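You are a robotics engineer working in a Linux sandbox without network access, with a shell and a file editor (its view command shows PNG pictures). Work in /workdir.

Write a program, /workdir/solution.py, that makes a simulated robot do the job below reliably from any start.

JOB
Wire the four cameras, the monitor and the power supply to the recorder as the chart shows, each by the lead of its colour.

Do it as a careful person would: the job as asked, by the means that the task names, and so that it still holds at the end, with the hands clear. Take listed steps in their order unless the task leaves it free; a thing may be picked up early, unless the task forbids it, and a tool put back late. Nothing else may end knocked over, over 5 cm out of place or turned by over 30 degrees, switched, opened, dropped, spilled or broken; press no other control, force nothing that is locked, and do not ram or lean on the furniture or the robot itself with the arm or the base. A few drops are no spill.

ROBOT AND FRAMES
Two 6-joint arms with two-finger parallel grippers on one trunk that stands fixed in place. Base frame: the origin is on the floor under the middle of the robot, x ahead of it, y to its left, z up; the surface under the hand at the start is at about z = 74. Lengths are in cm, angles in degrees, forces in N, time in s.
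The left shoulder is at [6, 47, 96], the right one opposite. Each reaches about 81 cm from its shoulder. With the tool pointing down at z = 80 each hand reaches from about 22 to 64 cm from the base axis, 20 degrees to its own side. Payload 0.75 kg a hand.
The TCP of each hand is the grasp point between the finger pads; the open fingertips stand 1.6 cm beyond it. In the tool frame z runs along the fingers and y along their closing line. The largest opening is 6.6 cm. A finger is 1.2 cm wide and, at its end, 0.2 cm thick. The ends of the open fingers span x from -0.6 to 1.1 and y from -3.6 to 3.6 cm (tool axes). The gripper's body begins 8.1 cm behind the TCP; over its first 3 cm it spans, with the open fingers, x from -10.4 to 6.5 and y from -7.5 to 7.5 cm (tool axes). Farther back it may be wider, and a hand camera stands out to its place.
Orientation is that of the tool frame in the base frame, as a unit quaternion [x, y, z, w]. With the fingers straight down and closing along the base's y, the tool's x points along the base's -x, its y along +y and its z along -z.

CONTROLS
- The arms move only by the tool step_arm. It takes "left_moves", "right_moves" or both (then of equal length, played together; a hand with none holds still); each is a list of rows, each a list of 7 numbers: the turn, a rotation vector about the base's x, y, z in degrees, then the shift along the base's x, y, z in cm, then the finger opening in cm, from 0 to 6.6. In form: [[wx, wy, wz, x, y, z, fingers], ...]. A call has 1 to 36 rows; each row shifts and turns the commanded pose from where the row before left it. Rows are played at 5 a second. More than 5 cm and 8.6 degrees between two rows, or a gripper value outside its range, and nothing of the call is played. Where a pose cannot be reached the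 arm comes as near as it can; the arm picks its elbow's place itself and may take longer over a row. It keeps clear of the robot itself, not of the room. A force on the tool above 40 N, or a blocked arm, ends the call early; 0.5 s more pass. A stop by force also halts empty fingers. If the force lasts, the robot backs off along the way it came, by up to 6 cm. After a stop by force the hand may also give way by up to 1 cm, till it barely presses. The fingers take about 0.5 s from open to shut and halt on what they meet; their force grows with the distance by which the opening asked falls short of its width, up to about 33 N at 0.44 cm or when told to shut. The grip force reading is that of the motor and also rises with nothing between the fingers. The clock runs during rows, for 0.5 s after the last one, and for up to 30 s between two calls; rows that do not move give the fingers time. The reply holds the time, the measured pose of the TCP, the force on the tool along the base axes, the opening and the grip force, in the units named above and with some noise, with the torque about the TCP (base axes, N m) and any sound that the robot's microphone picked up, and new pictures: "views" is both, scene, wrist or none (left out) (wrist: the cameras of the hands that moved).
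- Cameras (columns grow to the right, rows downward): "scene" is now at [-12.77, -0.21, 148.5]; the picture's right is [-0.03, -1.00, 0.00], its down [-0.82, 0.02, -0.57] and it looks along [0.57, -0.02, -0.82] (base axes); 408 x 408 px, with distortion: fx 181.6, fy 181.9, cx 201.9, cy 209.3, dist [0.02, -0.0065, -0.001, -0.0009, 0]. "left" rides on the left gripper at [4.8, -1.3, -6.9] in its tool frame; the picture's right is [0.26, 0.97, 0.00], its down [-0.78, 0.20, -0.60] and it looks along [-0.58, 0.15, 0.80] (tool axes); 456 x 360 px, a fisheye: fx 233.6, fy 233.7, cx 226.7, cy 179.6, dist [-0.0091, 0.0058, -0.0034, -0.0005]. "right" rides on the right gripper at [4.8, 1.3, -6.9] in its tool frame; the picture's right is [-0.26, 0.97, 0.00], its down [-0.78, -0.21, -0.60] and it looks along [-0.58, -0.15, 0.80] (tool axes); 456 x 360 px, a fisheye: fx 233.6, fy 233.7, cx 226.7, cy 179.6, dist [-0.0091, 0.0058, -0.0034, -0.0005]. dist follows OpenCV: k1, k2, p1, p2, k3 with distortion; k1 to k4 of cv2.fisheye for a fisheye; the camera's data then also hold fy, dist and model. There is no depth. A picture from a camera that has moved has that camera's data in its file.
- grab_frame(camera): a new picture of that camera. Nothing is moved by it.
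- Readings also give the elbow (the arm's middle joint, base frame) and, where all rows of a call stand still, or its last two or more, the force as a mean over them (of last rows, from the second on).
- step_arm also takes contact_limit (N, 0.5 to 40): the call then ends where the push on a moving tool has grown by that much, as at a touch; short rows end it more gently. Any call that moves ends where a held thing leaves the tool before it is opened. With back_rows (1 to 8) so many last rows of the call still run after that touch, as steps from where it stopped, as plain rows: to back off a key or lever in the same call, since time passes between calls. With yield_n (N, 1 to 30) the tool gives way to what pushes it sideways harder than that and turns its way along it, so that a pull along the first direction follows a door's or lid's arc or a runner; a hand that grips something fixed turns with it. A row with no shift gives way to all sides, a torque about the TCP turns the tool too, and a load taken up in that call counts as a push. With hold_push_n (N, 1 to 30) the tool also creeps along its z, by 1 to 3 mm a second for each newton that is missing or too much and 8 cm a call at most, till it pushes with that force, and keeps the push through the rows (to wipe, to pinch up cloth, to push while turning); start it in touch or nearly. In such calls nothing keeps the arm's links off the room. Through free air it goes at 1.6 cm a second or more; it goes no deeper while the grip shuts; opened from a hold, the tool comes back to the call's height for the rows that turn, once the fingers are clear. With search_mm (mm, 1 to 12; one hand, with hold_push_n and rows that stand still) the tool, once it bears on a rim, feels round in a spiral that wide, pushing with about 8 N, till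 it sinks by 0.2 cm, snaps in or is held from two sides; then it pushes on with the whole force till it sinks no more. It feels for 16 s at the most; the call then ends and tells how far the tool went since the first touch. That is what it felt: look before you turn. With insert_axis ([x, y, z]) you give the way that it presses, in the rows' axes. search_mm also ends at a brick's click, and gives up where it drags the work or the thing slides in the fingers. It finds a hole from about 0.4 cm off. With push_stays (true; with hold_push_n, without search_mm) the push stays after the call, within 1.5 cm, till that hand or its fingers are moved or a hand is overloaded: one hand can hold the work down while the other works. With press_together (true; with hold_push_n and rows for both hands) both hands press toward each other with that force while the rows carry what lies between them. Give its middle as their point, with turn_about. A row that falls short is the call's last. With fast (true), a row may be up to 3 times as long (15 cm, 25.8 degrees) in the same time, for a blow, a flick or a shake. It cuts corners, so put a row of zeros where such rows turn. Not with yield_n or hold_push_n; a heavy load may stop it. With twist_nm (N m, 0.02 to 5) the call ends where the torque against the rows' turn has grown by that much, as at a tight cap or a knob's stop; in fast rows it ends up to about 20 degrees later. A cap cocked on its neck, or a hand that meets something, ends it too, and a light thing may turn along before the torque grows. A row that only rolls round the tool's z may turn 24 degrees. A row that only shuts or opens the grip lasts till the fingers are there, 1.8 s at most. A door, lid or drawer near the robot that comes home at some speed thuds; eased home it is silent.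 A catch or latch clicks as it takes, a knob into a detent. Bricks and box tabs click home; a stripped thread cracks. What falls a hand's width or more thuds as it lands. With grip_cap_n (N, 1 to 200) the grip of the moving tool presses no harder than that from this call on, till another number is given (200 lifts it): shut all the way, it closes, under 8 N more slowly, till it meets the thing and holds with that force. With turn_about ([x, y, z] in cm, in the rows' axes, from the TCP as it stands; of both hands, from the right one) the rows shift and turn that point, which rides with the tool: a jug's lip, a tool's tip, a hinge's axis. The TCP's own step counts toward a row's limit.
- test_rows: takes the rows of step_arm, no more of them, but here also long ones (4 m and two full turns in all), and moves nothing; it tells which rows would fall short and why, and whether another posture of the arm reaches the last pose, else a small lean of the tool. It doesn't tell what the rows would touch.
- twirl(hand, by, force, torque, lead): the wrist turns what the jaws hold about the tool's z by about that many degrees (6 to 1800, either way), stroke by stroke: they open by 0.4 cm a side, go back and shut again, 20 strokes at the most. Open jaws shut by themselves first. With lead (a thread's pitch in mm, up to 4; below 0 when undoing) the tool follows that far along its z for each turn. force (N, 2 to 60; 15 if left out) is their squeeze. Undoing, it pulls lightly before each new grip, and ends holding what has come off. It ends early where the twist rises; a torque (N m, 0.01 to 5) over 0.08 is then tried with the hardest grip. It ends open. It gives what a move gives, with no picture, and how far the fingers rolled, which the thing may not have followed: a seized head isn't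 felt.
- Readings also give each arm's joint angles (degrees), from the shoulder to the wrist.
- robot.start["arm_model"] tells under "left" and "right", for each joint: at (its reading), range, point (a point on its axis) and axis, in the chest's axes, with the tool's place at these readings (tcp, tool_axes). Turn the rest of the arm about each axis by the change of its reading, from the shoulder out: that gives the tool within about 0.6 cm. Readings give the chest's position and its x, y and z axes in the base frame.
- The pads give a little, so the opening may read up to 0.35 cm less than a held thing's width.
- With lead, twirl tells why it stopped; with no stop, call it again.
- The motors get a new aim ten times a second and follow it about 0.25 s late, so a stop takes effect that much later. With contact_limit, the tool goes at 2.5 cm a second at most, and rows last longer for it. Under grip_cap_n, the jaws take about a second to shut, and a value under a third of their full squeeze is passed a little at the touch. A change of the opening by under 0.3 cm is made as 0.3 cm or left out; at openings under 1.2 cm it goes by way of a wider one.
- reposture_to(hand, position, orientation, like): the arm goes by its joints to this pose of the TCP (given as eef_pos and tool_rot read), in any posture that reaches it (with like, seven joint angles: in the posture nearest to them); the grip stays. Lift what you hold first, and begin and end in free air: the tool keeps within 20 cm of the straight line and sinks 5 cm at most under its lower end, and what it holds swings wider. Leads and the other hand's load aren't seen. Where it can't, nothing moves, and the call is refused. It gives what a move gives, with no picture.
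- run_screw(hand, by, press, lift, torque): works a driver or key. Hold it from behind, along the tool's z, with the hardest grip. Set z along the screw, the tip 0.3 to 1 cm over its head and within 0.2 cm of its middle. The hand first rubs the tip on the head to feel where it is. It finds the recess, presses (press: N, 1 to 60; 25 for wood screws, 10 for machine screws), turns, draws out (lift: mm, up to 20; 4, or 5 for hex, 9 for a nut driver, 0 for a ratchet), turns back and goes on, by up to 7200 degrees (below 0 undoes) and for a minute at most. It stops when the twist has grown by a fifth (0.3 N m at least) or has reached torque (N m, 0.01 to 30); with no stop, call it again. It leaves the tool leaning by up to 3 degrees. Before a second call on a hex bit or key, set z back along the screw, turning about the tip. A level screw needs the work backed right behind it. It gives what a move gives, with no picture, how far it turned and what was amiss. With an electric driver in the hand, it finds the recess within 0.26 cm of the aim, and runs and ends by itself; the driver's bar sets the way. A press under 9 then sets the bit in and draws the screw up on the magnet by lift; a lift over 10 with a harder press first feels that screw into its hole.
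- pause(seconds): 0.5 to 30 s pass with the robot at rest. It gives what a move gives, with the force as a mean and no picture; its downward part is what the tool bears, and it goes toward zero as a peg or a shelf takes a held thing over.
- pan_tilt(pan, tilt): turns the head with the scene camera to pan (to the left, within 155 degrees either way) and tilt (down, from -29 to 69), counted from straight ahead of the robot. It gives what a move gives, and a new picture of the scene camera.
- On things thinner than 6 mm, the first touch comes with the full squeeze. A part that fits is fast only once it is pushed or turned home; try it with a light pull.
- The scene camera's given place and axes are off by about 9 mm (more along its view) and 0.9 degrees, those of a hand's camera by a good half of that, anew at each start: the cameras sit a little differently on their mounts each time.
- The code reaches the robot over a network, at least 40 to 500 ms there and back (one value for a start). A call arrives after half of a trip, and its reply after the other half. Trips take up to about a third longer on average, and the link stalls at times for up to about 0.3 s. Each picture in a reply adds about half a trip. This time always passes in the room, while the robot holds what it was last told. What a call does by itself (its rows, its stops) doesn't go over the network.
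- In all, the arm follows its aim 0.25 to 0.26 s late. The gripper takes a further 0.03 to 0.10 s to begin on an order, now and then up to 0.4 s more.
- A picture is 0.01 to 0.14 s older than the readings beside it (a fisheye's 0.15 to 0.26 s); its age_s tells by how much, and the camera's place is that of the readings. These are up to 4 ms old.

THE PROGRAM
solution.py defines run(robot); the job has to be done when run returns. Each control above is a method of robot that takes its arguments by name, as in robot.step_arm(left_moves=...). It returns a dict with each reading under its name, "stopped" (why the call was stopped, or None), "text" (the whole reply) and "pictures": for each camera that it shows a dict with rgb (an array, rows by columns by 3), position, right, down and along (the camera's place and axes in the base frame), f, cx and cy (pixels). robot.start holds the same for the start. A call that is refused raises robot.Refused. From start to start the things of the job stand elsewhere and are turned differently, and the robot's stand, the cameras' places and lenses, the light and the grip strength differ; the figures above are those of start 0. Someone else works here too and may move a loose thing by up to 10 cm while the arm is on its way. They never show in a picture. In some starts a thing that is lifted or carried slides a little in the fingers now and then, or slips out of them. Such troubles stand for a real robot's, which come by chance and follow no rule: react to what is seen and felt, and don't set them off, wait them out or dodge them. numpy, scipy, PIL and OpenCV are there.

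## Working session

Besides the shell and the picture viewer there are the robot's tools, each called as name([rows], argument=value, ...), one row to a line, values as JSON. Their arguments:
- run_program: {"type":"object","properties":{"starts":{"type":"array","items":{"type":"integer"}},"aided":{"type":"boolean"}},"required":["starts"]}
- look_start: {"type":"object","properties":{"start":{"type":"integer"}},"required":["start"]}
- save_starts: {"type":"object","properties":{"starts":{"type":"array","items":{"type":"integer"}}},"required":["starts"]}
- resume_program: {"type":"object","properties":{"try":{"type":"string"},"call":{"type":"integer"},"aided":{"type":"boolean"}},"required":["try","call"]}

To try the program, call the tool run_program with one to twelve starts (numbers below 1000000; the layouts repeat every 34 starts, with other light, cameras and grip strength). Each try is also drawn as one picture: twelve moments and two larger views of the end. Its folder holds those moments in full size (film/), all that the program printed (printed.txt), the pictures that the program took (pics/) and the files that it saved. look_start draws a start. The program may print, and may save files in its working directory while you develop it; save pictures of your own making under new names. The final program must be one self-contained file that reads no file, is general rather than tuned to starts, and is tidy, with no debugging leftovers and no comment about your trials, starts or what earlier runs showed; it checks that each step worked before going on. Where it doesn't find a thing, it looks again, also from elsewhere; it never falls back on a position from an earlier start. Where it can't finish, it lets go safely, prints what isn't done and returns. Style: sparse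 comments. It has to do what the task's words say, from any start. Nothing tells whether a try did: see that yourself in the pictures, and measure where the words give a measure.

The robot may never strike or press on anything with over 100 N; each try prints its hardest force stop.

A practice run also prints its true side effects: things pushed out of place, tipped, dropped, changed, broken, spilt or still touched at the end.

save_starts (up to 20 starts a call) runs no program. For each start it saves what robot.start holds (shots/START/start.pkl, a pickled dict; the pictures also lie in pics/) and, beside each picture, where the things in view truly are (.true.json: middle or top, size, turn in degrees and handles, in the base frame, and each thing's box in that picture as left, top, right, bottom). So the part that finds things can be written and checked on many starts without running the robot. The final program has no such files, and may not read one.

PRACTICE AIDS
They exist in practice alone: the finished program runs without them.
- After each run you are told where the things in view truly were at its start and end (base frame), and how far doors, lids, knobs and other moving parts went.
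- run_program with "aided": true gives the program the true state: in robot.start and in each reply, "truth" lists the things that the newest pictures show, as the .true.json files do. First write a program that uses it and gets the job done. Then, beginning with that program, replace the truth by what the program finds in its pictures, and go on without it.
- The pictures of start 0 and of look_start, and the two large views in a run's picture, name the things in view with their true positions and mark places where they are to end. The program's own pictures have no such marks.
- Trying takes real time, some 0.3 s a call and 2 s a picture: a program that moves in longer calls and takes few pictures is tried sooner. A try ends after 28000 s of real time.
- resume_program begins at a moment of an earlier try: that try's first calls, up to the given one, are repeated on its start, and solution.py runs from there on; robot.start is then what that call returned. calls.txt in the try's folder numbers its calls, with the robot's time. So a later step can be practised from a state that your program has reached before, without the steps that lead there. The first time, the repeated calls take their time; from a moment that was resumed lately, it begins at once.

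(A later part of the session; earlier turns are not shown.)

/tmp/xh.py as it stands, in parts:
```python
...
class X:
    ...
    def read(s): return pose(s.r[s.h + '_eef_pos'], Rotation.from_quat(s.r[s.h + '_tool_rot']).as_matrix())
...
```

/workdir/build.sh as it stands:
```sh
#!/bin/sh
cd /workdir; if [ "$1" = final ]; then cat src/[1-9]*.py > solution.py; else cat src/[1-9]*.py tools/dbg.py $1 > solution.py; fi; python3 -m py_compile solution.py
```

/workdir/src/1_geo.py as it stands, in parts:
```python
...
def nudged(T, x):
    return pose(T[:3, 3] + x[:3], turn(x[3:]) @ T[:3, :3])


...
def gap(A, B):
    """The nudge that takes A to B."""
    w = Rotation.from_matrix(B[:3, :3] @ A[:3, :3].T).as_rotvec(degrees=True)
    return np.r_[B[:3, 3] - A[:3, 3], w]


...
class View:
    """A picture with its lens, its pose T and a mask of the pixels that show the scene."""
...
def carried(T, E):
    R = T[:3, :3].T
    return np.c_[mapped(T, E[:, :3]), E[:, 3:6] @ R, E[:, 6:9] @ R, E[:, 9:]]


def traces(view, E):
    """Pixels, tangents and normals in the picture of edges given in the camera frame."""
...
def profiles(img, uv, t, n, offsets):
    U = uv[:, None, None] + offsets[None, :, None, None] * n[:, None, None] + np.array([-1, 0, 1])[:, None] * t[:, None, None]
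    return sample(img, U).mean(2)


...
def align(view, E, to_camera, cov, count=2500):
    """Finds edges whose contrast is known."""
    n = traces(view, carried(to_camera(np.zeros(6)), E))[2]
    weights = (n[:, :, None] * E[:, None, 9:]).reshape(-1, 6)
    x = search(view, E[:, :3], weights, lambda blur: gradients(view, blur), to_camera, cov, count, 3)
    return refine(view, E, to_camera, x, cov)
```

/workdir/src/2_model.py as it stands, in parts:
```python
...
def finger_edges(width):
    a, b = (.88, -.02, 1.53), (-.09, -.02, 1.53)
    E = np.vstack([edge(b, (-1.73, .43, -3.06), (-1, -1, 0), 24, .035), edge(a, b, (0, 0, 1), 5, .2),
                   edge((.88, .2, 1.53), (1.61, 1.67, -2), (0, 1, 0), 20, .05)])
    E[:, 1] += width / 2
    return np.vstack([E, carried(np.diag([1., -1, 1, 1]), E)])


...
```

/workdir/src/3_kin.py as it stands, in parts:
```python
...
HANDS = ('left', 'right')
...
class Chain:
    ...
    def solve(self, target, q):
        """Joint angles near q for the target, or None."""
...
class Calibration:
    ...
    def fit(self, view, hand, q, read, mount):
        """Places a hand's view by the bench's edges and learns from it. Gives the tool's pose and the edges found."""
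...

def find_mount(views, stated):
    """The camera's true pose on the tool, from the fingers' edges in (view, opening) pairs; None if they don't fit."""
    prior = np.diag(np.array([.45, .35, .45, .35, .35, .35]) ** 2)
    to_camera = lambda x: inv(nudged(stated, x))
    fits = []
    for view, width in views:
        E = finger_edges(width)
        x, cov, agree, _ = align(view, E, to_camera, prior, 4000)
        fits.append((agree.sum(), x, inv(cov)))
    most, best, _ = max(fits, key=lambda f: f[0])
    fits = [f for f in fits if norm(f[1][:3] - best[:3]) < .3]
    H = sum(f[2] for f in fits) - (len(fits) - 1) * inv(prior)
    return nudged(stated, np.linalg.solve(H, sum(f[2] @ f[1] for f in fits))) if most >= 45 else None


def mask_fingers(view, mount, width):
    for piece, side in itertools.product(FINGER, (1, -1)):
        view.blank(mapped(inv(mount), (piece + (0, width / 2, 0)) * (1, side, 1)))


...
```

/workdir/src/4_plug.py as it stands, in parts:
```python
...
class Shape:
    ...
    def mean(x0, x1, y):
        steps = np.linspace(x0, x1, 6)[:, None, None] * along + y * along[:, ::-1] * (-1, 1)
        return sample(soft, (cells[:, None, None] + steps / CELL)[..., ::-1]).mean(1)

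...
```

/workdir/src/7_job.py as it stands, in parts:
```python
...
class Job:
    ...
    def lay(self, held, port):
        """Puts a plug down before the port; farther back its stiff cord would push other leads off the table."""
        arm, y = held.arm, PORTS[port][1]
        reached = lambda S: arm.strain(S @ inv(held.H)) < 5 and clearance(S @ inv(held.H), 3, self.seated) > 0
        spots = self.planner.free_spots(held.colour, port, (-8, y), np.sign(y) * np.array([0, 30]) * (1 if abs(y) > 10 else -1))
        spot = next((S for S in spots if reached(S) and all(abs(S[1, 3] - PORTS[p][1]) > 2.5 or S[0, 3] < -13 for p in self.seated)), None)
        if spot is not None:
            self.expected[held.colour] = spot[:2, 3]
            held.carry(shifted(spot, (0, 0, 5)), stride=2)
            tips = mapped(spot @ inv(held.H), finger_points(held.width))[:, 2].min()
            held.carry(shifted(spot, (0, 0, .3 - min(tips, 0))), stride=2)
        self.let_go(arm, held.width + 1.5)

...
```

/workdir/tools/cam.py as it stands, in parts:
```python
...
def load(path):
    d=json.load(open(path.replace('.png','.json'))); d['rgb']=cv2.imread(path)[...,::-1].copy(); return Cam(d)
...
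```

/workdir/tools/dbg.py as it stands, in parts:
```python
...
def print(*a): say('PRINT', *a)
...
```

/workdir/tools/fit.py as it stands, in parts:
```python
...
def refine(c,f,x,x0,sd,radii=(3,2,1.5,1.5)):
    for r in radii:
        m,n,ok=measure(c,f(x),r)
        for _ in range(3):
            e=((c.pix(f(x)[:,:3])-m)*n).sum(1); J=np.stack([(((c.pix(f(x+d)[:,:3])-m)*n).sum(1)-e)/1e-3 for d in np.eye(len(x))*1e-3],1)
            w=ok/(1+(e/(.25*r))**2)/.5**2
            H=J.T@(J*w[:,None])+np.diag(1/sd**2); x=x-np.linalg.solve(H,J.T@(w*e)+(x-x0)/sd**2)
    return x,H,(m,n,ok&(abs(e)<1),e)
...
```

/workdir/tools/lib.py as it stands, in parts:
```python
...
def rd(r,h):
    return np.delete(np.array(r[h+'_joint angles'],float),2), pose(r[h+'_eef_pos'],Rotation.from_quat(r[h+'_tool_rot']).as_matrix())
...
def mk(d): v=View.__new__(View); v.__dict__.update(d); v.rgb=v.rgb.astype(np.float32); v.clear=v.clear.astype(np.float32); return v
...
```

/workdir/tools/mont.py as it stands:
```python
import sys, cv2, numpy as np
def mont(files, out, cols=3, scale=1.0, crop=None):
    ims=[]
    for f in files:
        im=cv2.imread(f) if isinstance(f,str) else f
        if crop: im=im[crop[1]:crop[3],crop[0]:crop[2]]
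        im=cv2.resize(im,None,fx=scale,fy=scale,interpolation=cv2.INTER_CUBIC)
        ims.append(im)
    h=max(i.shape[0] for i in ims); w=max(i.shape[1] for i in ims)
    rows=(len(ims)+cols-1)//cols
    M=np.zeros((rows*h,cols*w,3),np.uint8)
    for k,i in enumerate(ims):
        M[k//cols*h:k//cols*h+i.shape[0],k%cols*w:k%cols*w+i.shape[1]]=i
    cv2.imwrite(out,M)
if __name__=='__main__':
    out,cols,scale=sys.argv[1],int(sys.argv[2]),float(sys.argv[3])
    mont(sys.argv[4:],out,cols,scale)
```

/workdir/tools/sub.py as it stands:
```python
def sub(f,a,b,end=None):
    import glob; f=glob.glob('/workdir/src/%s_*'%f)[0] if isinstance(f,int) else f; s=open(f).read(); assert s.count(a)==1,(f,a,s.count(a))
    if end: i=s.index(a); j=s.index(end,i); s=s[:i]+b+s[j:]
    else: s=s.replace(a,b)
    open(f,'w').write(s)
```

```bash
cd /workdir && python3 - <<'EOF'
exec(open('tools/sub.py').read())
s=open('src/3_kin.py').read()
a=s.index('def find_mount'); b=s.index('def mask_fingers')
new='''def contrast(view, E):
    """How much brighter the picture is just beyond the edges, given in the camera frame, than just within."""
    within, beyond = np.log(profiles(view.rgb, *traces(view, E), np.array([-2., 2])).mean(2) + 14).T
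    return np.clip(beyond - within, 0, 1).sum()


def find_mount(views, stated):
    """The camera's true pose on the tool, from the fingers' edges in (view, opening) pairs; None if they don't fit."""
    prior = np.diag(np.array([.35, .35, .6, .35, .35, .35]) ** 2)
    to_camera = lambda x: inv(stated @ nudged(np.eye(4), x))
    views = [(view, finger_edges(width)) for view, width in views]
    guesses = [x + align(view, E, lambda z: to_camera(x + z), prior)[0] for view, E in views for x in np.outer((-1.5, 0, 1.2), np.eye(6)[2])]
    # A crease of the finger fits nearly as well as its outline, but is fainter.
    best = max(guesses, key=lambda x: sum(contrast(view, carried(to_camera(x), E)) for view, E in views))
    fits = [refine(view, E, to_camera, best, prior, reaches=(2, 1.5, 1.5)) for view, E in views]
    fits = [(x, inv(cov)) for x, cov, agree, _ in fits if agree.sum() >= 45]
    if fits:
        H = sum(info for _, info in fits) - (len(fits) - 1) * inv(prior)
        return inv(to_camera(np.linalg.solve(H, sum(info @ x for x, info in fits))))


'''
open('/tmp/old_mount.py','w').write(s[a:b].replace('def find_mount','def old_mount'))
open('src/3_kin.py','w').write(s[:a]+new+s[b:])
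EOF
cat > /tmp/m3.py <<'EOF'
exec(open('/workdir/tools/lib.py').read()); exec(open('/tmp/old_mount.py').read())
import os
cam=lambda st,m: gap(np.eye(4),inv(st)@m)
M=pickle.load(open('runs/054_start114/mounts.pkl','rb'))
for views,stated,r in M:
    t=time.time(); m=find_mount([(mk(d),w) for d,w in views],stated); print(len(views),cam(stated,r),cam(stated,m),'%.1f s'%(time.time()-t))
f=sorted(glob.glob('/tmp/sv_*.pkl')); print(len(f)); d=pickle.load(open(f[0],'rb')); print(type(d),len(d),type(d[0]),d[0].keys() if isinstance(d[0],dict) else [type(x) for x in d[0]])
print([x[8:-4] for x in f])
EOF
python3 /tmp/m3.py; ls -la runs/*/log.pkl | wc -l
```

```text
2 [ 0.44  0.07 -1.01  0.11 -0.43  0.93] [ 0.1   0.25 -1.78  0.17  0.25 -0.04] 0.5 s
3 [ 0.23  0.03 -1.01 -0.11  0.44  0.73] [ 0.1   0.27 -1.77  0.26  0.23 -0.06] 0.8 s
2 [ 0.29  0.05 -0.12  0.11 -0.27  0.09] [ 0.29  0.05 -0.12  0.11 -0.27  0.1 ] 0.5 s
3 [ 0.27  0.06 -0.11  0.18 -0.13  0.1 ] [ 0.27  0.07 -0.11  0.18 -0.13  0.1 ] 0.8 s
43
<class 'list'> 37 <class 'tuple'> [<class 'int'>, <class 'str'>, <class 'dict'>]
['037_start10', '037_start13', '037_start20', '037_start21', '037_start24', '037_start27', '037_start3', '037_start4', '037_start7', '038_start0', '038_start1', '038_start11', '038_start12', '038_start14', '038_start2', '038_start4', '038_start5', '038_start6', '038_start8', '038_start9', '040_start15', '040_start16', '040_start17', '040_start18', '040_start19', '040_start22', '040_start23', '040_start25', '040_start26', '040_start28', '040_start9', '046_start0', '046_start18', '046_start26', '046_start29', '046_start30', '046_start32', '046_start33', '046_start6', '046_start65', '046_start9', '051_start114', '051_start119']
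25
```

```bash
cd /workdir && cat > /tmp/m4.py <<'EOF'
exec(open('/workdir/tools/lib.py').read()); exec(open('/tmp/old_mount.py').read())
import os
cam=lambda st,m: gap(np.eye(4),inv(st)@m)
n=0; R=[]
for f in sorted(glob.glob('/tmp/sv_*.pkl'))[int(sys.argv[1])::2]:
    st=f.split('start')[1][:-4]
    if not os.path.exists(f'shots/{st}'): continue
    s=pickle.load(open(f'shots/{st}/start.pkl','rb')); D=pickle.load(open(f,'rb'))
    for h in HANDS:
        v0=View(s['pictures'][h]); stated=inv(rd(s,h)[1])@v0.stated; V=[]
        for _,hh,d in D:
            if hh==h: v=mk(d); v.clear=v0.clear.copy(); V.append((v,6.6))
        if len(V)<5: continue
        ref=find_mount(V[2:6],stated); views=[(v0,s[h+'_grip_width'])]+V[:2]
        a,b,c=old_mount(views,stated),find_mount(views,stated),find_mount(views[:2],stated); n+=1
        e=[norm(gap(ref,m)[:3]) for m in (a,b,c)]; R.append(e)
        if max(e)>.12: print(f[8:-4],h,'ref',cam(stated,ref)[:3],'old %.2f new %.2f new2 %.2f'%tuple(e))
print(n,np.median(R,0))
EOF
(OMP_NUM_THREADS=1 python3 /tmp/m4.py 0 & OMP_NUM_THREADS=1 python3 /tmp/m4.py 1; wait)
```

```text
40 [0.01 0.01 0.02]
44 [0.01 0.01 0.02]
```

```bash
cd /workdir; for s in 112 113 31 1 3 140 2; do echo "--- $s"; grep -E '!!| shift |plug_in' runs/053_start$s/trace.txt | sed -E 's/^ *[0-9]+ +//; s/plug_in \(held [0-9.]+ (.*) False\) -> None/OK \1/; s/ -> None//; s/\(<[^)]*\)//; s/ +/ /g' | cut -c1-100 | tr '\n' ';'; echo; done
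```

```text
--- 112
62 shift (yellow [-2.19 -11.53 0.77 | -86 -0 -0] CAM C);107 OK CAM C;142 shift (yellow [-4.79 18.75 0.57 | 68 -1 -2] CH 4);190 OK CH 4;225 shift (black [-1.76 -26.84 0.59 | -84 -4 -1] supply);267 OK supply;316 OK 48 V;367 OK CAM A;426 OK CH 2;478 OK monitor;538 OK VIDEO;567 !! plug_in (held 1.29 CAM D False) the blue plug sits badly in the fingers;590 !! plug_in (held 1.33 CAM D False) the blue plug slipped out;616 shift (blue [-10.60 -28.61 1.01 | -44 8 -15] CAM D);638 !! pick (blue [-13.86 -25.06 0.37 | -56 -1 2] <right p28 l0 f0 s0.0 o2.6>) the grip on the blue ;680 OK CAM D;734 OK CH 3;779 OK CAM B;812 shift (green [-25.05 -15.38 0.53 | -103 -8 7] CH 1);856 OK CH 1;
--- 113
77 OK CAM D;141 OK CH 3;191 OK CAM C;230 shift (yellow [-5.01 20.85 0.49 | 76 4 -2] CH 4);248 !! take there is no room for the hand;289 OK CH 4;350 OK monitor;408 OK VIDEO;455 OK supply;513 OK 48 V;558 OK CAM A;607 OK CH 2;657 OK CAM B;705 OK CH 1;
--- 31
59 shift (white None VIDEO);91 shift (white [-16.84 28.14 0.67 | 104 -3 -21] monitor);146 OK monitor;188 shift (yellow [-23.55 -2.67 0.62 | -153 2 -3] CAM C);237 OK CAM C;284 OK CH 4;335 OK CAM B;390 OK CH 1;455 OK VIDEO;499 shift (blue [-1.37 -30.19 0.66 | -95 2 3] CAM D);553 OK CAM D;591 !! plug_in (held 1.32 CH 3 False) the blue plug slipped out;623 !! take the left hand was held up;650 shift (blue [-5.89 6.07 0.44 | 45 -4 3] CH 3);697 OK CH 3;732 shift (black [-8.44 -18.04 0.61 | -114 -4 -1] supply);774 OK supply;853 OK 48 V;907 OK CAM A;961 OK CH 2;
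--- 1
72 OK CAM C;100 shift (yellow [-5.23 18.38 0.50 | 60 1 -5] CH 4);152 OK CH 4;173 !! take the black plug is not where it seemed to be;215 OK supply;262 OK CAM D;311 OK CH 3;362 OK 48 V;407 OK CAM A;455 OK CAM B;484 !! plug_in (held 1.36 CH 1 False) the green plug sits badly in the fingers;538 OK CH 1;577 !! plug_in (held 1.44 CH 2 False) the red plug sits badly in the fingers;620 OK CH 2;670 OK monitor;793 OK VIDEO;
--- 3
84 OK CAM C;119 shift (yellow [-8.67 18.90 0.53 | 67 1 1] CH 4);170 OK CH 4;202 shift (blue None CAM D);245 OK CAM D;291 OK CH 3;351 OK supply;408 OK 48 V;458 OK monitor;525 !! plug_in (held 1.34 CAM A False) the red plug sits badly in the fingers;570 OK CAM A;599 shift (green None CH 1);645 OK CAM B;700 OK CH 1;755 OK CH 2;807 OK VIDEO;
--- 140
76 OK supply;121 OK CAM D;169 OK CH 3;223 OK 48 V;268 OK CAM C;314 OK CH 4;365 OK monitor;392 !! pick (red [-15.56 30.30 0.47 | 76 1 -7] <left p20 l0 f0 s0.0 o2.6>) the grip on the red plug ;
--- 2
80 OK supply;134 OK 48 V;165 !! pick (yellow [-6.62 -10.40 0.55 | -88 6 -0] <right p20 l12 f0 s0.2 o2.6>) the grip on the yel;
```

```bash
cd /workdir && python3 - <<'EOF'
exec(open('tools/sub.py').read())
sub(7, "np.sign(y) * np.array([0, 30]) * (1 if abs(y) > 10 else -1))", "np.sign(y) * np.array([35, 0] if abs(y) > 10 else [0, -30]))")
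EOF
grep -n "on_side" src/7_job.py | cut -c1-170; ./build.sh && cp -r src backup/src_055
```

```text
127:        self.active, self.view, self.sighted, self.on_side = None, None, None, False
255:            self.on_side = abs(grasp.arm.width - height) < .08
285:        plan = planner.relocation(colour, G, port, 90 if self.on_side else rolled(G, colour, 20) * seen, seen)
296:        if self.on_side:
298:        self.plans[colour][:], self.expected[colour], self.on_side = 0, spot[:2, 3], False
380:        easy = G is not None and not self.on_side and misses < 2
416:        self.sighted, self.on_side = None, False
```

run_program(starts=[140,114,2,136,141,142,143,144,145,149,174,167], aided=true)

```text
start 140: the program ran to its end; ended at 740 s after 418 calls; force stops 3, the hardest at 40 N; side effects: none; picture: runs/055_start140/film.png
truly, at the start (base frame, cm): green network lead middle [25.6, -9.2, 74.3]; green network plug middle [25.8, 13.1, 74.6], turned 0.0 degrees; green network plug middle [25.5, -31.4, 74.6], turned -179.0 degrees; white video lead middle [31.0, 2.6, 74.6]; white video plug middle [30.4, 24.5, 74.6], turned 7.0 degrees; white video plug middle [29.9, -19.3, 74.7], turned 180.0 degrees; red network lead middle [30.6, -4.5, 74.5]; red network plug middle [33.4, 17.5, 74.8], turned 86.0 degrees; red network plug middle [26.6, -26.4, 74.7], turned 78.0 degrees; blue network lead middle [36.0, -15.9, 74.3]; blue network plug middle [35.5, 6.3, 74.6], turned 1.0 degrees; blue network plug middle [36.6, -38.2, 74.6], turned -179.0 degrees; black power lead middle [45.6, -13.6, 74.3]; black power plug middle [45.2, 8.4, 74.6], turned 1.0 degrees; black power plug middle [46.1, -35.7, 74.6], turned -179.0 degrees; yellow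 network lead middle [40.1, 0.2, 74.3]
truly, at the end (base frame, cm): green network lead middle [38.2, 6.6, 75.8]; green network plug middle [48.7, 10.1, 77.8], turned -92.0 degrees; green network plug middle [48.7, -1.2, 77.7], turned -88.0 degrees; white video lead middle [38.2, 14.6, 76.3]; white video plug middle [48.5, 26.0, 77.8], turned -90.0 degrees; white video plug middle [48.5, 3.0, 77.8], turned -92.0 degrees; red network lead middle [39.4, 8.1, 76.2]; red network plug middle [48.7, 17.5, 77.8], turned -90.0 degrees; red network plug middle [48.7, -4.7, 77.8], turned -92.0 degrees; blue network lead middle [38.1, -20.0, 76.2]; blue network plug middle [48.7, -8.4, 77.8], turned -89.0 degrees; blue network plug middle [48.7, -30.5, 77.8], turned -90.0 degrees; black power lead middle [38.0, -27.8, 76.4]; black power plug middle [48.5, -16.0, 77.9], turned -89.0 degrees; black power plug middle [48.5, -39.0, 77.7], turned -92.0 degrees; yellow network lead middle [37.0, -17.1, 76.0]
seated 12 missing [] troubles 1 shifts 1 cpu 51

start 114: the program ran to its end; ended at 717 s after 416 calls; force stops 0; side effects: none; picture: runs/055_start114/film.png
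truly, at the start (base frame, cm): green network lead middle [28.6, 5.7, 74.3]; green network plug middle [28.2, 27.9, 74.6], turned 1.0 degrees; green network plug middle [28.7, -16.6, 74.6], turned 178.0 degrees; white video lead middle [31.6, 12.7, 74.4]; white video plug middle [34.8, 34.5, 74.6], turned -8.0 degrees; white video plug middle [27.7, -9.0, 74.7], turned 168.0 degrees; red network lead middle [33.7, 2.0, 74.3]; red network plug middle [34.1, 24.3, 74.6], turned -1.0 degrees; red network plug middle [33.5, -20.2, 74.6], turned 180.0 degrees; blue network lead middle [37.2, 4.0, 74.3]; blue network plug middle [37.8, 26.2, 74.6], turned -2.0 degrees; blue network plug middle [36.5, -18.2, 74.6], turned 178.0 degrees; black power lead middle [43.9, -8.0, 74.4]; black power plug middle [48.5, 13.5, 74.6], turned -12.0 degrees; black power plug middle [40.5, -29.7, 74.6], turned 174.0 degrees; yellow network lead middle [45.1, 12.8, 74.3]
truly, at the end (base frame, cm): green network lead middle [41.0, 10.2, 77.2]; green network plug middle [48.7, 20.1, 77.8], turned -92.0 degrees; green network plug middle [48.7, 8.8, 77.8], turned -88.0 degrees; white video lead middle [38.3, 24.6, 75.9]; white video plug middle [48.5, 36.0, 77.7], turned -90.0 degrees; white video plug middle [48.5, 12.9, 77.8], turned -91.0 degrees; red network lead middle [41.7, 12.1, 77.0]; red network plug middle [48.7, 27.4, 77.8], turned -88.0 degrees; red network plug middle [48.7, 5.2, 77.8], turned -88.0 degrees; blue network lead middle [38.3, -10.0, 75.7]; blue network plug middle [48.7, 1.7, 77.8], turned -91.0 degrees; blue network plug middle [48.7, -20.6, 77.8], turned -89.0 degrees; black power lead middle [38.1, -16.5, 76.4]; black power plug middle [48.5, -5.9, 77.8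], turned -91.0 degrees; black power plug middle [48.4, -29.0, 77.8], turned -91.0 degrees; yellow network lead middle [37.7, -10.5, 76.2]
seated 12 missing [] troubles 0 shifts 3 cpu 49

start 2: the program ran to its end; ended at 818 s after 473 calls; force stops 2, the hardest at 41 N; side effects: none; picture: runs/055_start2/film.png
truly, at the start (base frame, cm): green network lead middle [26.2, -6.1, 74.3]; green network plug middle [26.1, 16.2, 74.6], turned 0.0 degrees; green network plug middle [26.4, -28.3, 74.6], turned -178.0 degrees; white video lead middle [29.8, -0.7, 74.3]; white video plug middle [30.2, 21.3, 74.6], turned 0.0 degrees; white video plug middle [27.7, -22.6, 74.6], turned 171.0 degrees; red network lead middle [32.1, -11.5, 74.3]; red network plug middle [32.2, 10.8, 74.6], turned -1.0 degrees; red network plug middle [31.6, -33.7, 74.6], turned 178.0 degrees; blue network lead middle [35.8, 3.2, 74.3]; blue network plug middle [35.4, 25.4, 74.6], turned 1.0 degrees; blue network plug middle [36.3, -19.0, 74.6], turned -179.0 degrees; black power lead middle [47.5, -7.8, 74.3]; black power plug middle [48.3, 14.3, 74.6], turned -2.0 degrees; black power plug middle [46.9, -29.9, 74.6], turned 178.0 degrees; yellow network lead middle [45.1, 4.8, 74.3]
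truly, at the end (base frame, cm): green network lead middle [37.2, 5.1, 75.9]; green network plug middle [48.7, 10.0, 77.8], turned -92.0 degrees; green network plug middle [48.7, -1.2, 77.8], turned -88.0 degrees; white video lead middle [38.2, 14.7, 76.3]; white video plug middle [48.5, 26.0, 77.8], turned -90.0 degrees; white video plug middle [48.5, 3.0, 77.8], turned -93.0 degrees; red network lead middle [38.3, 5.9, 75.8]; red network plug middle [48.7, 17.5, 77.8], turned -89.0 degrees; red network plug middle [48.7, -4.8, 77.8], turned -88.0 degrees; blue network lead middle [38.1, -19.8, 76.1]; blue network plug middle [48.7, -8.4, 77.8], turned -89.0 degrees; black power lead middle [38.2, -28.5, 75.9]; black power plug middle [48.5, -15.9, 77.8], turned -89.0 degrees; black power plug middle [48.5, -39.0, 77.7], turned -90.0 degrees; yellow network lead middle [37.1, -16.7, 75.8]; yellow network plug middle [48.7, -11.9, 77.8], turned -91.0 degrees
seated 12 missing [] troubles 3 shifts 3 cpu 63

start 136: the program ran to its end; ended at 736 s after 437 calls; force stops 3, the hardest at 54 N; side effects: none; picture: runs/055_start136/film.png
truly, at the start (base frame, cm): green network lead middle [26.2, -1.2, 74.3]; green network plug middle [25.9, 21.1, 74.6], turned 1.0 degrees; green network plug middle [26.5, -23.4, 74.6], turned -179.0 degrees; white video lead middle [30.1, -0.5, 74.3]; white video plug middle [30.1, 21.5, 74.6], turned 0.0 degrees; white video plug middle [30.1, -22.6, 74.6], turned 180.0 degrees; red network lead middle [42.4, 1.0, 74.4]; red network plug middle [37.2, 22.6, 74.6], turned 12.0 degrees; red network plug middle [48.6, -20.4, 74.7], turned -161.0 degrees; blue network lead middle [42.8, -18.9, 74.5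]; blue network plug middle [36.1, 2.2, 74.6], turned 19.0 degrees; blue network plug middle [48.2, -40.5, 74.6], turned -169.0 degrees; black power lead middle [42.4, -11.6, 74.5]; black power plug middle [48.6, 9.4, 74.7], turned -23.0 degrees; black power plug middle [40.6, -33.3, 74.6], turned -179.0 degrees; yellow network lead middle [46.5, -5.8, 74.3]
truly, at the end (base frame, cm): green network lead middle [39.4, 7.1, 78.4]; green network plug middle [48.7, 10.0, 77.8], turned -91.0 degrees; green network plug middle [48.7, -1.0, 77.9], turned -92.0 degrees; white video lead middle [38.4, 15.2, 76.2]; white video plug middle [48.5, 26.0, 77.8], turned -90.0 degrees; white video plug middle [48.5, 2.9, 77.7], turned -91.0 degrees; red network lead middle [38.3, 5.6, 75.8]; red network plug middle [48.7, 17.5, 77.8], turned -89.0 degrees; red network plug middle [48.7, -4.8, 77.8], turned -89.0 degrees; blue network lead middle [38.6, -19.3, 75.9]; blue network plug middle [48.7, -8.3, 77.8], turned -91.0 degrees; blue network plug middle [48.7, -30.5, 77.8], turned -91.0 degrees; black power lead middle [38.2, -26.8, 76.1]; black power plug middle [48.5, -15.9, 77.8], turned -90.0 degrees; black power plug middle [48.5, -39.0, 77.8], turned -91.0 degrees; yellow network lead middle [37.6, -19.7, 75.9]
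seated 12 missing [] troubles 1 shifts 3 cpu 66

start 141: the program ran to its end; ended at 752 s after 451 calls; force stops 7, the hardest at 41 N; side effects: none; picture: runs/055_start141/film.png
truly, at the start (base frame, cm): green network lead middle [25.6, 1.8, 74.3]; green network plug middle [24.5, 24.1, 74.6], turned 3.0 degrees; green network plug middle [26.8, -20.4, 74.6], turned -177.0 degrees; white video lead middle [30.1, 9.5, 74.3]; white video plug middle [30.1, 31.5, 74.6], turned 0.0 degrees; white video plug middle [30.1, -12.6, 74.6], turned 180.0 degrees; red network lead middle [32.3, -6.8, 74.3]; red network plug middle [32.8, 15.4, 74.6], turned -1.0 degrees; red network plug middle [31.7, -29.1, 74.6], turned 179.0 degrees; blue network lead middle [34.7, 0.4, 74.3]; blue network plug middle [36.3, 22.6, 74.6], turned -4.0 degrees; blue network plug middle [33.0, -21.8, 74.6], turned 176.0 degrees; black power lead middle [45.7, -6.9, 74.3]; black power plug middle [44.6, 14.9, 75.1], turned 10.0 degrees; black power plug middle [42.7, -28.7, 74.6], turned 167.0 degrees; yellow network lead middle [41.6, 3.0, 74.3]
truly, at the end (base frame, cm): green network lead middle [39.6, 10.4, 77.0]; green network plug middle [48.7, 19.9, 77.8], turned -89.0 degrees; green network plug middle [48.7, 8.8, 77.8], turned -88.0 degrees; white video lead middle [38.2, 24.5, 76.5]; white video plug middle [48.5, 35.9, 77.8], turned -89.0 degrees; white video plug middle [48.5, 12.9, 77.8], turned -92.0 degrees; red network lead middle [40.0, 12.9, 77.0]; red network plug middle [48.7, 27.4, 77.8], turned -88.0 degrees; red network plug middle [48.7, 5.2, 77.8], turned -89.0 degrees; blue network lead middle [38.2, -8.5, 76.5]; blue network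 plug middle [48.7, 1.7, 77.8], turned -91.0 degrees; blue network plug middle [48.7, -20.5, 77.8], turned -90.0 degrees; black power lead middle [38.1, -17.8, 76.0]; black power plug middle [48.5, -6.0, 77.8], turned -88.0 degrees; black power plug middle [48.5, -29.0, 77.7], turned -91.0 degrees; yellow network lead middle [37.1, -7.5, 75.8]
seated 12 missing [] troubles 3 shifts 2 cpu 65

start 142: the program ran to its end; ended at 2283 s after 1253 calls; force stops 26, the hardest at 56 N; side effects: none; picture: runs/055_start142/film.png
truly, at the start (base frame, cm): green network lead middle [22.0, -4.8, 74.3]; green network plug middle [19.7, 17.3, 74.6], turned 6.0 degrees; green network plug middle [24.4, -26.9, 74.6], turned -174.0 degrees; white video lead middle [25.1, 4.5, 74.3]; white video plug middle [25.1, 26.5, 74.6], turned 0.0 degrees; white video plug middle [25.1, -17.6, 74.6], turned 180.0 degrees; red network lead middle [28.8, -1.2, 74.3]; red network plug middle [28.9, 21.1, 74.6], turned 0.0 degrees; red network plug middle [28.6, -23.4, 74.6], turned 180.0 degrees; blue network lead middle [36.7, -7.3, 74.3]; blue network plug middle [30.9, 14.2, 74.6], turned 11.0 degrees; blue network plug middle [42.7, -28.7, 74.6], turned -167.0 degrees; black power lead middle [34.5, -12.7, 74.4]; black power plug middle [34.7, 9.3, 74.7], turned -5.0 degrees; black power plug middle [37.0, -34.5, 74.6], turned -172.0 degrees; yellow network lead middle [35.8, 5.8, 74.5]
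truly, at the end (base frame, cm): green network lead middle [34.4, 4.0, 75.7]; green network plug middle [43.7, 14.9, 77.8], turned -88.0 degrees; green network plug middle [43.7, 3.8, 77.7], turned -88.0 degrees; white video lead middle [37.4, 13.6, 77.4]; white video plug middle [32.4, 10.4, 75.5], turned -5.0 degrees; white video plug middle [43.4, 30.8, 77.8], turned 95.0 degrees; red network lead middle [35.2, 6.8, 76.2]; red network plug middle [43.6, 22.4, 77.7], turned -87.0 degrees; red network plug middle [40.1, 3.8, 74.7], turned -62.0 degrees; blue network lead middle [36.7, -9.9, 76.1]; blue network plug middle [43.5, -3.3, 77.8], turned -91.0 degrees; black power lead middle [34.3, -24.9, 75.7]; black power plug middle [43.5, -11.0, 77.8], turned -88.0 degrees; black power plug middle [43.5, -34.0, 77.7], turned -90.0 degrees; yellow network lead middle [35.6, -7.3, 76.7]; yellow network plug middle [43.7, -6.8, 77.9], turned -93.0 degrees
seated 10 missing ['CH 2', 'VIDEO'] troubles 23 shifts 13 cpu 417

start 143: the program ran to its end; ended at 918 s after 479 calls; force stops 3, the hardest at 40 N; side effects: none; picture: runs/055_start143/film.png
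truly, at the start (base frame, cm): green network lead middle [20.3, 1.4, 74.3]; green network plug middle [20.8, 23.7, 74.6], turned -1.0 degrees; green network plug middle [19.8, -20.8, 74.6], turned 179.0 degrees; white video lead middle [25.6, 8.5, 74.3]; white video plug middle [25.7, 30.6, 74.6], turned 0.0 degrees; white video plug middle [25.6, -13.5, 74.6], turned 180.0 degrees; red network lead middle [39.4, 9.9, 74.3]; red network plug middle [35.7, 31.9, 74.6], turned 10.0 degrees; red network plug middle [43.1, -12.0, 74.6], turned -170.0 degrees; blue network lead middle [29.3, 1.1, 74.3]; blue network plug middle [28.1, 23.3, 74.6], turned 3.0 degrees; blue network plug middle [30.5, -21.1, 74.6], turned -177.0 degrees; black power lead middle [39.2, -9.1, 74.4]; black power plug middle [32.8, 11.8, 74.7], turned 24.0 degrees; black power plug middle [43.7, -30.8, 74.6], turned -169.0 degrees; yellow network lead middle [36.8, 0.8, 74.3]
truly, at the end (base frame, cm): green network lead middle [32.2, 10.1, 76.1]; green network plug middle [43.7, 15.0, 77.8], turned -91.0 degrees; green network plug middle [43.7, 3.9, 77.9], turned -89.0 degrees; white video lead middle [33.2, 19.7, 76.3]; white video plug middle [43.5, 31.0, 77.7], turned -89.0 degrees; white video plug middle [43.5, 8.0, 77.8], turned -93.0 degrees; red network lead middle [40.3, 5.2, 77.6]; red network plug middle [43.7, 22.4, 77.8], turned -88.0 degrees; red network plug middle [43.7, 0.2, 77.7], turned -88.0 degrees; blue network lead middle [36.5, -14.2, 76.6]; blue network plug middle [43.7, -3.2, 77.7], turned -92.0 degrees; blue network plug middle [43.7, -25.5, 77.8], turned -91.0 degrees; black power lead middle [33.9, -21.4, 76.5]; black power plug middle [43.4, -10.8, 77.8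], turned -92.0 degrees; black power plug middle [43.5, -34.0, 77.8], turned -90.0 degrees; yellow network lead middle [32.2, -11.5, 75.9]
seated 12 missing [] troubles 1 shifts 5 cpu 65

start 144: the program ran to its end; ended at 758 s after 399 calls; force stops 1, the hardest at 46 N; side effects: none; picture: runs/055_start144/film.png
truly, at the start (base frame, cm): green network lead middle [26.9, -6.0, 74.3]; green network plug middle [26.1, 16.2, 74.6], turned 2.0 degrees; green network plug middle [27.6, -28.3, 74.6], turned -178.0 degrees; white video lead middle [29.4, 2.2, 74.3]; white video plug middle [29.4, 24.3, 74.6], turned 0.0 degrees; white video plug middle [29.4, -19.8, 74.6], turned -180.0 degrees; red network lead middle [31.8, -7.4, 74.3]; red network plug middle [31.5, 14.8, 74.6], turned 1.0 degrees; red network plug middle [31.9, -29.7, 74.6], turned -179.0 degrees; blue network lead middle [36.4, -16.8, 74.3]; blue network plug middle [35.9, 5.4, 74.6], turned 1.0 degrees; blue network plug middle [37.0, -39.1, 74.6], turned -179.0 degrees; black power lead middle [47.5, -9.2, 74.3]; black power plug middle [47.8, 12.9, 74.6], turned -1.0 degrees; black power plug middle [47.3, -31.3, 74.6], turned 179.0 degrees; yellow network lead middle [41.6, 3.2, 74.3]
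truly, at the end (base frame, cm): green network lead middle [37.2, 5.2, 75.9]; green network plug middle [48.7, 10.1, 77.8], turned -92.0 degrees; green network plug middle [48.7, -1.2, 77.8], turned -89.0 degrees; white video lead middle [38.2, 14.7, 76.3]; white video plug middle [48.5, 25.9, 77.8], turned -89.0 degrees; white video plug middle [48.5, 2.9, 77.8], turned -91.0 degrees; red network lead middle [38.3, 6.1, 75.8]; red network plug middle [48.7, 17.5, 77.8], turned -90.0 degrees; red network plug middle [48.7, -4.8, 77.8], turned -89.0 degrees; blue network lead middle [38.2, -19.9, 75.7]; blue network plug middle [48.7, -8.3, 77.8], turned -89.0 degrees; blue network plug middle [48.7, -30.5, 77.8], turned -91.0 degrees; black power lead middle [38.2, -27.7, 75.9]; black power plug middle [48.5, -15.9, 77.8], turned -89.0 degrees; black power plug middle [48.5, -39.0, 77.7], turned -91.0 degrees; yellow network lead middle [39.6, -12.5, 76.5]
seated 12 missing [] troubles 0 shifts 1 cpu 46

start 145: the program ran to its end; ended at 939 s after 476 calls; force stops 1, the hardest at 40 N; side effects: none; picture: runs/055_start145/film.png
truly, at the start (base frame, cm): green network lead middle [20.7, -11.5, 74.3]; green network plug middle [21.4, 10.8, 74.6], turned -2.0 degrees; green network plug middle [20.1, -33.7, 74.6], turned 178.0 degrees; white video lead middle [29.5, 4.9, 74.3]; white video plug middle [34.4, 26.4, 74.6], turned -13.0 degrees; white video plug middle [25.8, -16.9, 74.6], turned 174.0 degrees; red network lead middle [26.0, -1.8, 74.3]; red network plug middle [28.6, 20.4, 74.6], turned -6.0 degrees; red network plug middle [23.5, -23.9, 74.6], turned 175.0 degrees; blue network lead middle [42.0, -5.5, 74.3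]; blue network plug middle [42.0, 16.8, 74.6], turned 0.0 degrees; blue network plug middle [41.9, -27.7, 74.6], turned 180.0 degrees; black power lead middle [37.9, -14.4, 74.4]; black power plug middle [34.4, 7.4, 74.7], turned 11.0 degrees; black power plug middle [41.0, -36.2, 74.6], turned -173.0 degrees; yellow network lead middle [35.9, -3.6, 74.3]
truly, at the end (base frame, cm): green network lead middle [32.2, 5.0, 75.9]; green network plug middle [43.7, 10.0, 77.8], turned -92.0 degrees; white video lead middle [33.2, 14.6, 75.7]; white video plug middle [43.5, 25.9, 77.7], turned -86.0 degrees; white video plug middle [43.5, 3.0, 77.8], turned -93.0 degrees; red network lead middle [33.1, 6.1, 76.4]; red network plug middle [43.7, 17.4, 77.8], turned -89.0 degrees; blue network lead middle [33.1, -19.8, 76.1]; blue network plug middle [43.7, -30.5, 77.8], turned -91.0 degrees; black power lead middle [33.1, -27.8, 76.3]; black power plug middle [43.5, -39.0, 77.7], turned -91.0 degrees; yellow network lead middle [32.2, -16.2, 76.0]; speed dome box middle [33.3, 57.3, 72.0], turned -93.0 degrees
seated 12 missing [] troubles 2 shifts 3 cpu 51

start 149: the program ran to its end; ended at 755 s after 395 calls; force stops 2, the hardest at 54 N; side effects: none; picture: runs/055_start149/film.png
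truly, at the start (base frame, cm): green network lead middle [22.5, 6.5, 74.3]; green network plug middle [21.4, 28.8, 74.6], turned 3.0 degrees; green network plug middle [23.9, -15.7, 74.6], turned -176.0 degrees; white video lead middle [26.6, 17.3, 74.4]; white video plug middle [27.4, 39.3, 74.6], turned -5.0 degrees; white video plug middle [29.5, -4.4, 74.7], turned -163.0 degrees; red network lead middle [27.3, 6.5, 74.3]; red network plug middle [27.4, 28.7, 74.6], turned 0.0 degrees; red network plug middle [27.1, -15.8, 74.6], turned 180.0 degrees; blue network lead middle [31.7, 5.7, 74.3]; blue network plug middle [32.1, 27.9, 74.6], turned -1.0 degrees; blue network plug middle [31.4, -16.6, 74.6], turned 179.0 degrees; black power lead middle [33.7, -3.7, 74.3]; black power plug middle [33.9, 18.3, 74.6], turned -1.0 degrees; black power plug middle [33.5, -25.8, 74.6], turned 179.0 degrees; yellow network lead middle [36.1, 16.0, 74.3]
truly, at the end (base frame, cm): green network lead middle [32.7, 19.3, 76.0]; green network plug middle [43.7, 25.0, 77.8], turned -92.0 degrees; green network plug middle [43.7, 13.9, 77.8], turned -89.0 degrees; white video lead middle [33.3, 29.5, 76.0]; white video plug middle [43.5, 41.0, 77.8], turned -89.0 degrees; white video plug middle [43.5, 17.9, 77.7], turned -91.0 degrees; red network lead middle [33.0, 21.5, 76.0]; red network plug middle [43.7, 32.5, 77.8], turned -90.0 degrees; red network plug middle [43.7, 10.3, 77.8], turned -90.0 degrees; blue network lead middle [33.2, -4.6, 75.8]; blue network plug middle [43.7, 6.7, 77.8], turned -91.0 degrees; blue network plug middle [43.7, -15.5, 77.8], turned -91.0 degrees; black power lead middle [33.1, -13.0, 76.2]; black power plug middle [43.5, -1.0, 77.8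], turned -87.0 degrees; yellow network lead middle [32.1, -2.2, 75.9]; yellow network plug middle [43.7, 3.2, 77.8], turned -92.0 degrees
seated 12 missing [] troubles 1 shifts 1 cpu 55

start 174: the program ran to its end; ended at 771 s after 414 calls; force stops 0; side effects: none; picture: runs/055_start174/film.png
truly, at the start (base frame, cm): green network lead middle [25.6, -9.2, 74.3]; green network plug middle [25.8, 13.1, 74.6], turned 0.0 degrees; green network plug middle [25.5, -31.4, 74.6], turned -179.0 degrees; white video lead middle [31.0, 2.6, 74.6]; white video plug middle [30.4, 24.5, 74.6], turned 7.0 degrees; white video plug middle [29.9, -19.3, 74.7], turned 180.0 degrees; red network lead middle [30.6, -4.5, 74.5]; red network plug middle [33.4, 17.5, 74.8], turned 86.0 degrees; red network plug middle [26.6, -26.4, 74.7], turned 78.0 degrees; blue network lead middle [36.0, -15.9, 74.3]; blue network plug middle [35.5, 6.3, 74.6], turned 1.0 degrees; blue network plug middle [36.6, -38.2, 74.6], turned -179.0 degrees; black power lead middle [45.6, -13.6, 74.3]; black power plug middle [45.2, 8.4, 74.6], turned 1.0 degrees; black power plug middle [46.1, -35.7, 74.6], turned -179.0 degrees; yellow network lead middle [40.1, 0.2, 74.3]
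truly, at the end (base frame, cm): green network lead middle [38.0, 6.6, 75.8]; green network plug middle [48.7, 10.0, 77.8], turned -92.0 degrees; green network plug middle [48.7, -1.2, 77.8], turned -88.0 degrees; white video lead middle [38.3, 14.0, 76.4]; white video plug middle [48.5, 26.0, 77.8], turned -90.0 degrees; white video plug middle [48.5, 2.9, 77.8], turned -91.0 degrees; red network lead middle [38.6, 8.2, 76.1]; red network plug middle [48.7, 17.5, 77.8], turned -90.0 degrees; red network plug middle [48.7, -4.6, 77.8], turned -92.0 degrees; blue network lead middle [38.1, -20.0, 76.2]; blue network plug middle [48.7, -8.4, 77.8], turned -89.0 degrees; blue network plug middle [48.7, -30.5, 77.8], turned -89.0 degrees; black power lead middle [38.2, -27.9, 76.0]; black power plug middle [48.5, -15.9, 77.8], turned -89.0 degrees; black power plug middle [48.5, -39.0, 77.8], turned -90.0 degrees; yellow network lead middle [37.0, -17.3, 76.0]
seated 12 missing [] troubles 1 shifts 1 cpu 55

start 167: the program ran to its end; ended at 1391 s after 796 calls; force stops 20, the hardest at 46 N; side effects: none; picture: runs/055_start167/film.png
truly, at the start (base frame, cm): green network lead middle [26.2, 6.8, 74.3]; green network plug middle [26.8, 29.0, 74.6], turned -2.0 degrees; green network plug middle [25.8, -15.5, 74.6], turned 179.0 degrees; white video lead middle [27.2, 20.2, 74.8]; white video plug middle [32.3, 41.5, 74.6], turned -14.0 degrees; white video plug middle [20.2, 0.2, 72.3], turned 153.0 degrees; red network lead middle [33.6, 10.2, 74.3]; red network plug middle [39.2, 31.6, 74.6], turned -23.0 degrees; red network plug middle [30.2, -11.8, 74.6], turned 170.0 degrees; blue network lead middle [48.6, 5.3, 74.4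]; blue network plug middle [45.7, 27.3, 74.7], turned 12.0 degrees; blue network plug middle [48.7, -16.9, 74.6], turned 175.0 degrees; black power lead middle [47.1, 15.1, 74.3]; black power plug middle [45.8, 37.1, 74.6], turned 6.0 degrees; black power plug middle [46.3, -7.0, 74.6], turned 174.0 degrees; yellow network lead middle [36.4, 25.3, 74.5]
truly, at the end (base frame, cm): green network lead middle [42.7, 18.6, 77.3]; green network plug middle [48.7, 30.0, 77.8], turned -91.0 degrees; green network plug middle [48.7, 18.8, 77.8], turned -88.0 degrees; white video lead middle [41.3, 31.2, 76.4]; white video plug middle [48.5, 46.1, 77.8], turned -91.0 degrees; white video plug middle [48.5, 22.8, 77.7], turned -86.0 degrees; red network lead middle [43.4, 21.8, 77.5]; red network plug middle [48.7, 37.4, 77.8], turned -88.0 degrees; red network plug middle [48.7, 15.3, 77.8], turned -90.0 degrees; blue network lead middle [39.0, -0.7, 75.6]; blue network plug middle [48.7, 11.8, 77.7], turned -92.0 degrees; blue network plug middle [48.7, -10.5, 77.8], turned -89.0 degrees; black power lead middle [38.3, -7.6, 76.0]; black power plug middle [48.5, 4.1, 77.8], turned -91.0 degrees; black power plug middle [48.5, -19.0, 77.7], turned -89.0 degrees; yellow network lead middle [41.8, 9.2, 77.2]
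seated 12 missing [] troubles 13 shifts 9 cpu 171
```

```bash
cd /workdir; ./build.sh final; cp solution.py backup/final_055.py; grep -E '!!| shift |plug_in| inspect ' runs/055_start142/trace.txt | sed -E 's/plug_in \(held [0-9.]+ (.*) (False|True)\) -> None/OK \1 \2/; s/ -> None//; s/ +/ /g; s/ in the fingers//; s/ where it seemed to be/ there/' | cut -c1-135
```

```text
 44 75 OK CAM D False
 71 117 OK CAM A False
 96 157 OK CH 2 False
121 197 OK monitor False
143 233 shift (green [-25.24 18.70 0.79 | 98 -3 4] CAM B)
167 272 OK CAM B False
186 302 shift (green [-22.37 -16.19 0.72 | -91 1 -6] CH 1)
213 355 OK CH 1 False
245 412 OK VIDEO False
285 481 OK CH 3 False
303 510 !! plug_in (held 1.30 CAM C False) the yellow plug slipped out
315 532 !! pick (yellow [-12.42 -14.92 0.65 | -87 5 -2] <right p28 l0 f0 s0.0 o2.6>) the grip on the yellow plug is 0.41 cm wide
335 574 shift (yellow [-10.68 -19.26 0.38 | -74 -1 -8] CAM C)
363 620 OK CAM C False
382 651 shift (yellow [-6.68 20.11 0.55 | 88 -3 -2] CH 4)
397 674 shift (yellow [-17.48 20.05 0.57 | 121 -2 2] CH 4)
413 700 shift (yellow [-18.46 18.25 0.57 | 129 -6 3] CH 4)
439 751 OK CH 4 False
458 783 !! plug_in (held 1.10 supply False) the black plug sits badly
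488 832 !! plug_in (held 1.08 supply False) the black plug sits badly
506 860 shift (black [-6.68 -30.43 0.60 | -14 -3 2] supply)
528 893 OK supply False
547 924 !! plug_in (held 1.10 48 V False) the black plug sits badly
597 996 !! plug_in (held 1.10 48 V False) the black plug does not go into 48 V
643 1061 shift (black None 48 V)
653 1076 !! take (<right p28 l0 f0 s0.2 o1.9> [-10.86 3.53 0.74 | 79 -3 9] ) the black plug is not there
663 1097 !! take (<right p35 l0 f0 s0.0 o2.4> [-10.85 3.54 0.76 | 85 3 -4] ) the black plug is not there
681 1128 shift (black [-10.85 3.42 0.51 | 79 -2 1] 48 V)
716 1185 shift (black None 48 V)
728 1209 !! plug_in (held 1.12 48 V False) the black plug slipped out
732 1214 inspect (black supply) -> [-1.36 -32.58 3.61 | 1 2 -1]
734 1217 inspect (blue CAM D) -> [-1.44 -23.94 3.58 | -1 1 0]
736 1219 inspect (yellow CAM C) -> [-1.37 -16.57 3.61 | 2 1 0]
736 1219 inspect (yellow CH 4) -> [-1.51 -5.36 3.65 | -2 -0 -0]
738 1222 inspect (blue CH 3) -> [-1.41 -1.87 3.62 | 2 0 1]
740 1224 inspect (red CH 2) -> [-1.76 1.67 3.58 | 3 -0 1]
743 1233 inspect (green CH 1) -> [-1.58 5.34 3.55 | 2 -5 0]
749 1240 inspect (white VIDEO)
751 1243 inspect (green CAM B) -> [-1.41 16.49 3.64 | 0 1 -1]
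753 1245 inspect (red CAM A) -> [-1.48 23.94 3.61 | 0 1 -1]
759 1252 inspect (white monitor)
790 1299 OK 48 V False
801 1315 inspect (white monitor)
806 1328 !! take (<right p20 l-19 f0 s0.0 o1.5> [-2.45 3.45 0.30 | 90 -0 0] ) the white lead is not there
815 1342 inspect (white monitor)
820 1359 !! take (<left p12 l-33 f0 s-0.3 o3.2> [-4.32 26.09 2.25 | 130 -10 -56] ) the white plug is not there
827 1376 inspect (white monitor)
833 1388 !! take (<left p5 l0 f180 s0.0 o3.4> [-5.02 26.20 2.72 | 154 -1 -12] ) there is no room for the hand
839 1398 inspect (white monitor)
843 1406 !! take (<left p20 l0 f180 s0.0 o2.8> [-4.13 26.03 1.80 | 137 11 -42] ) there is no room for the hand
851 1419 inspect (white monitor)
851 1419 !! shift (white [-3.04 25.93 0.61 | 139 19 74] monitor) no hand can take the white lead to a free place
859 1428 inspect (white monitor)
865 1445 !! take (<left p12 l-6 f0 s-0.3 o3.2> [-5.04 26.20 2.73 | 156 1 -10] ) the white plug is not there
871 1464 inspect (white monitor)
877 1476 !! take (<left p5 l0 f180 s0.0 o3.4> [-5.17 26.17 2.85 | 154 3 -16] ) there is no room for the hand
883 1486 inspect (white monitor)
885 1490 !! take (<left p20 l0 f180 s0.0 o3.4> [-4.23 26.42 1.23 | 141 8 -60] ) there is no room for the hand
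899 1515 inspect (white VIDEO)
927 1597 !! take (<left p20 l0 f0 s-2.6 o2.0> [-4.05 4.60 0.11 | -83 -6 -71] ) the white plug is not there
935 1620 inspect (white VIDEO)
964 1683 !! take (<left p20 l-19 f180 s0.0 o2.0> [-3.65 27.30 0.30 | 150 -0 0] ) the white lead is not there
972 1694 inspect (white VIDEO)
1004 1781 !! take (<left p5 l-33 f180 s0.0 o1.5> [-1.40 20.55 0.30 | 110 -0 0] ) there is no room for the hand
1012 1793 inspect (white VIDEO)
1050 1886 shift (white [-6.20 7.38 2.93 | 108 -1 -41] monitor)
1056 1895 inspect (white VIDEO)
1091 1978 shift (white [-13.96 9.18 0.82 | 114 -3 1] monitor)
1099 1992 inspect (white VIDEO)
1148 2097 OK monitor False
1154 2104 inspect (white VIDEO)
1160 2126 !! take (<left p5 l-19 f0 s0.0 o2.0> [-5.00 12.75 0.30 | 80 -0 0] ) there is no room for the hand
1168 2137 inspect (white VIDEO)
1175 2154 !! take (<left p5 l-19 f180 s0.0 o2.0> [-5.30 10.05 0.30 | 80 -0 0] ) the white lead is not there
1184 2171 inspect (red CH 2) -> [-1.90 1.74 3.57 | 2 2 1]
1212 2216 !! plug_in (held 1.33 CH 2 True) the red plug sits badly
1220 2230 inspect (white monitor) -> [-1.49 32.36 3.62 | 5 -1 -0]
1222 2232 inspect (red CAM A) -> [-1.60 23.91 3.62 | 2 0 -1]
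1224 2235 inspect (green CAM B) -> [-1.42 16.50 3.58 | 3 1 -1]
1224 2235 inspect (green CH 1) -> [-1.59 5.35 3.60 | 1 0 -1]
1226 2238 inspect (blue CH 3) -> [-1.57 -1.74 3.58 | -0 -1 -0]
1226 2238 inspect (yellow CH 4) -> [-1.34 -5.33 3.62 | -2 -1 1]
1229 2246 inspect (black 48 V) -> [-1.42 -9.51 3.62 | 1 1 0]
1231 2249 inspect (yellow CAM C) -> [-1.31 -16.50 3.60 | -0 1 -0]
1233 2251 inspect (blue CAM D) -> [-1.40 -23.95 3.56 | -2 1 -0]
1235 2254 inspect (black supply) -> [-1.44 -32.52 3.61 | 0 2 0]
1235 2254 inspect (black supply) -> [-1.44 -32.52 3.61 | 0 2 0]
1237 2256 inspect (blue CAM D) -> [-1.45 -23.91 3.59 | -1 1 1]
1239 2259 inspect (yellow CAM C) -> [-1.33 -16.47 3.59 | -0 1 0]
1241 2262 inspect (black 48 V) -> [-1.46 -9.49 3.65 | 2 0 1]
1241 2262 inspect (yellow CH 4) -> [-1.32 -5.31 3.62 | -2 -1 0]
1243 2264 inspect (blue CH 3) -> [-1.50 -1.78 3.55 | 1 0 -1]
1246 2273 inspect (green CH 1) -> [-1.56 5.34 3.63 | 3 1 -0]
1248 2275 inspect (green CAM B) -> [-1.42 16.47 3.61 | 2 1 -1]
1250 2278 inspect (red CAM A) -> [-1.54 23.87 3.60 | 0 1 -2]
1252 2280 inspect (white monitor) -> [-1.52 32.35 3.63 | 5 0 -1]
```

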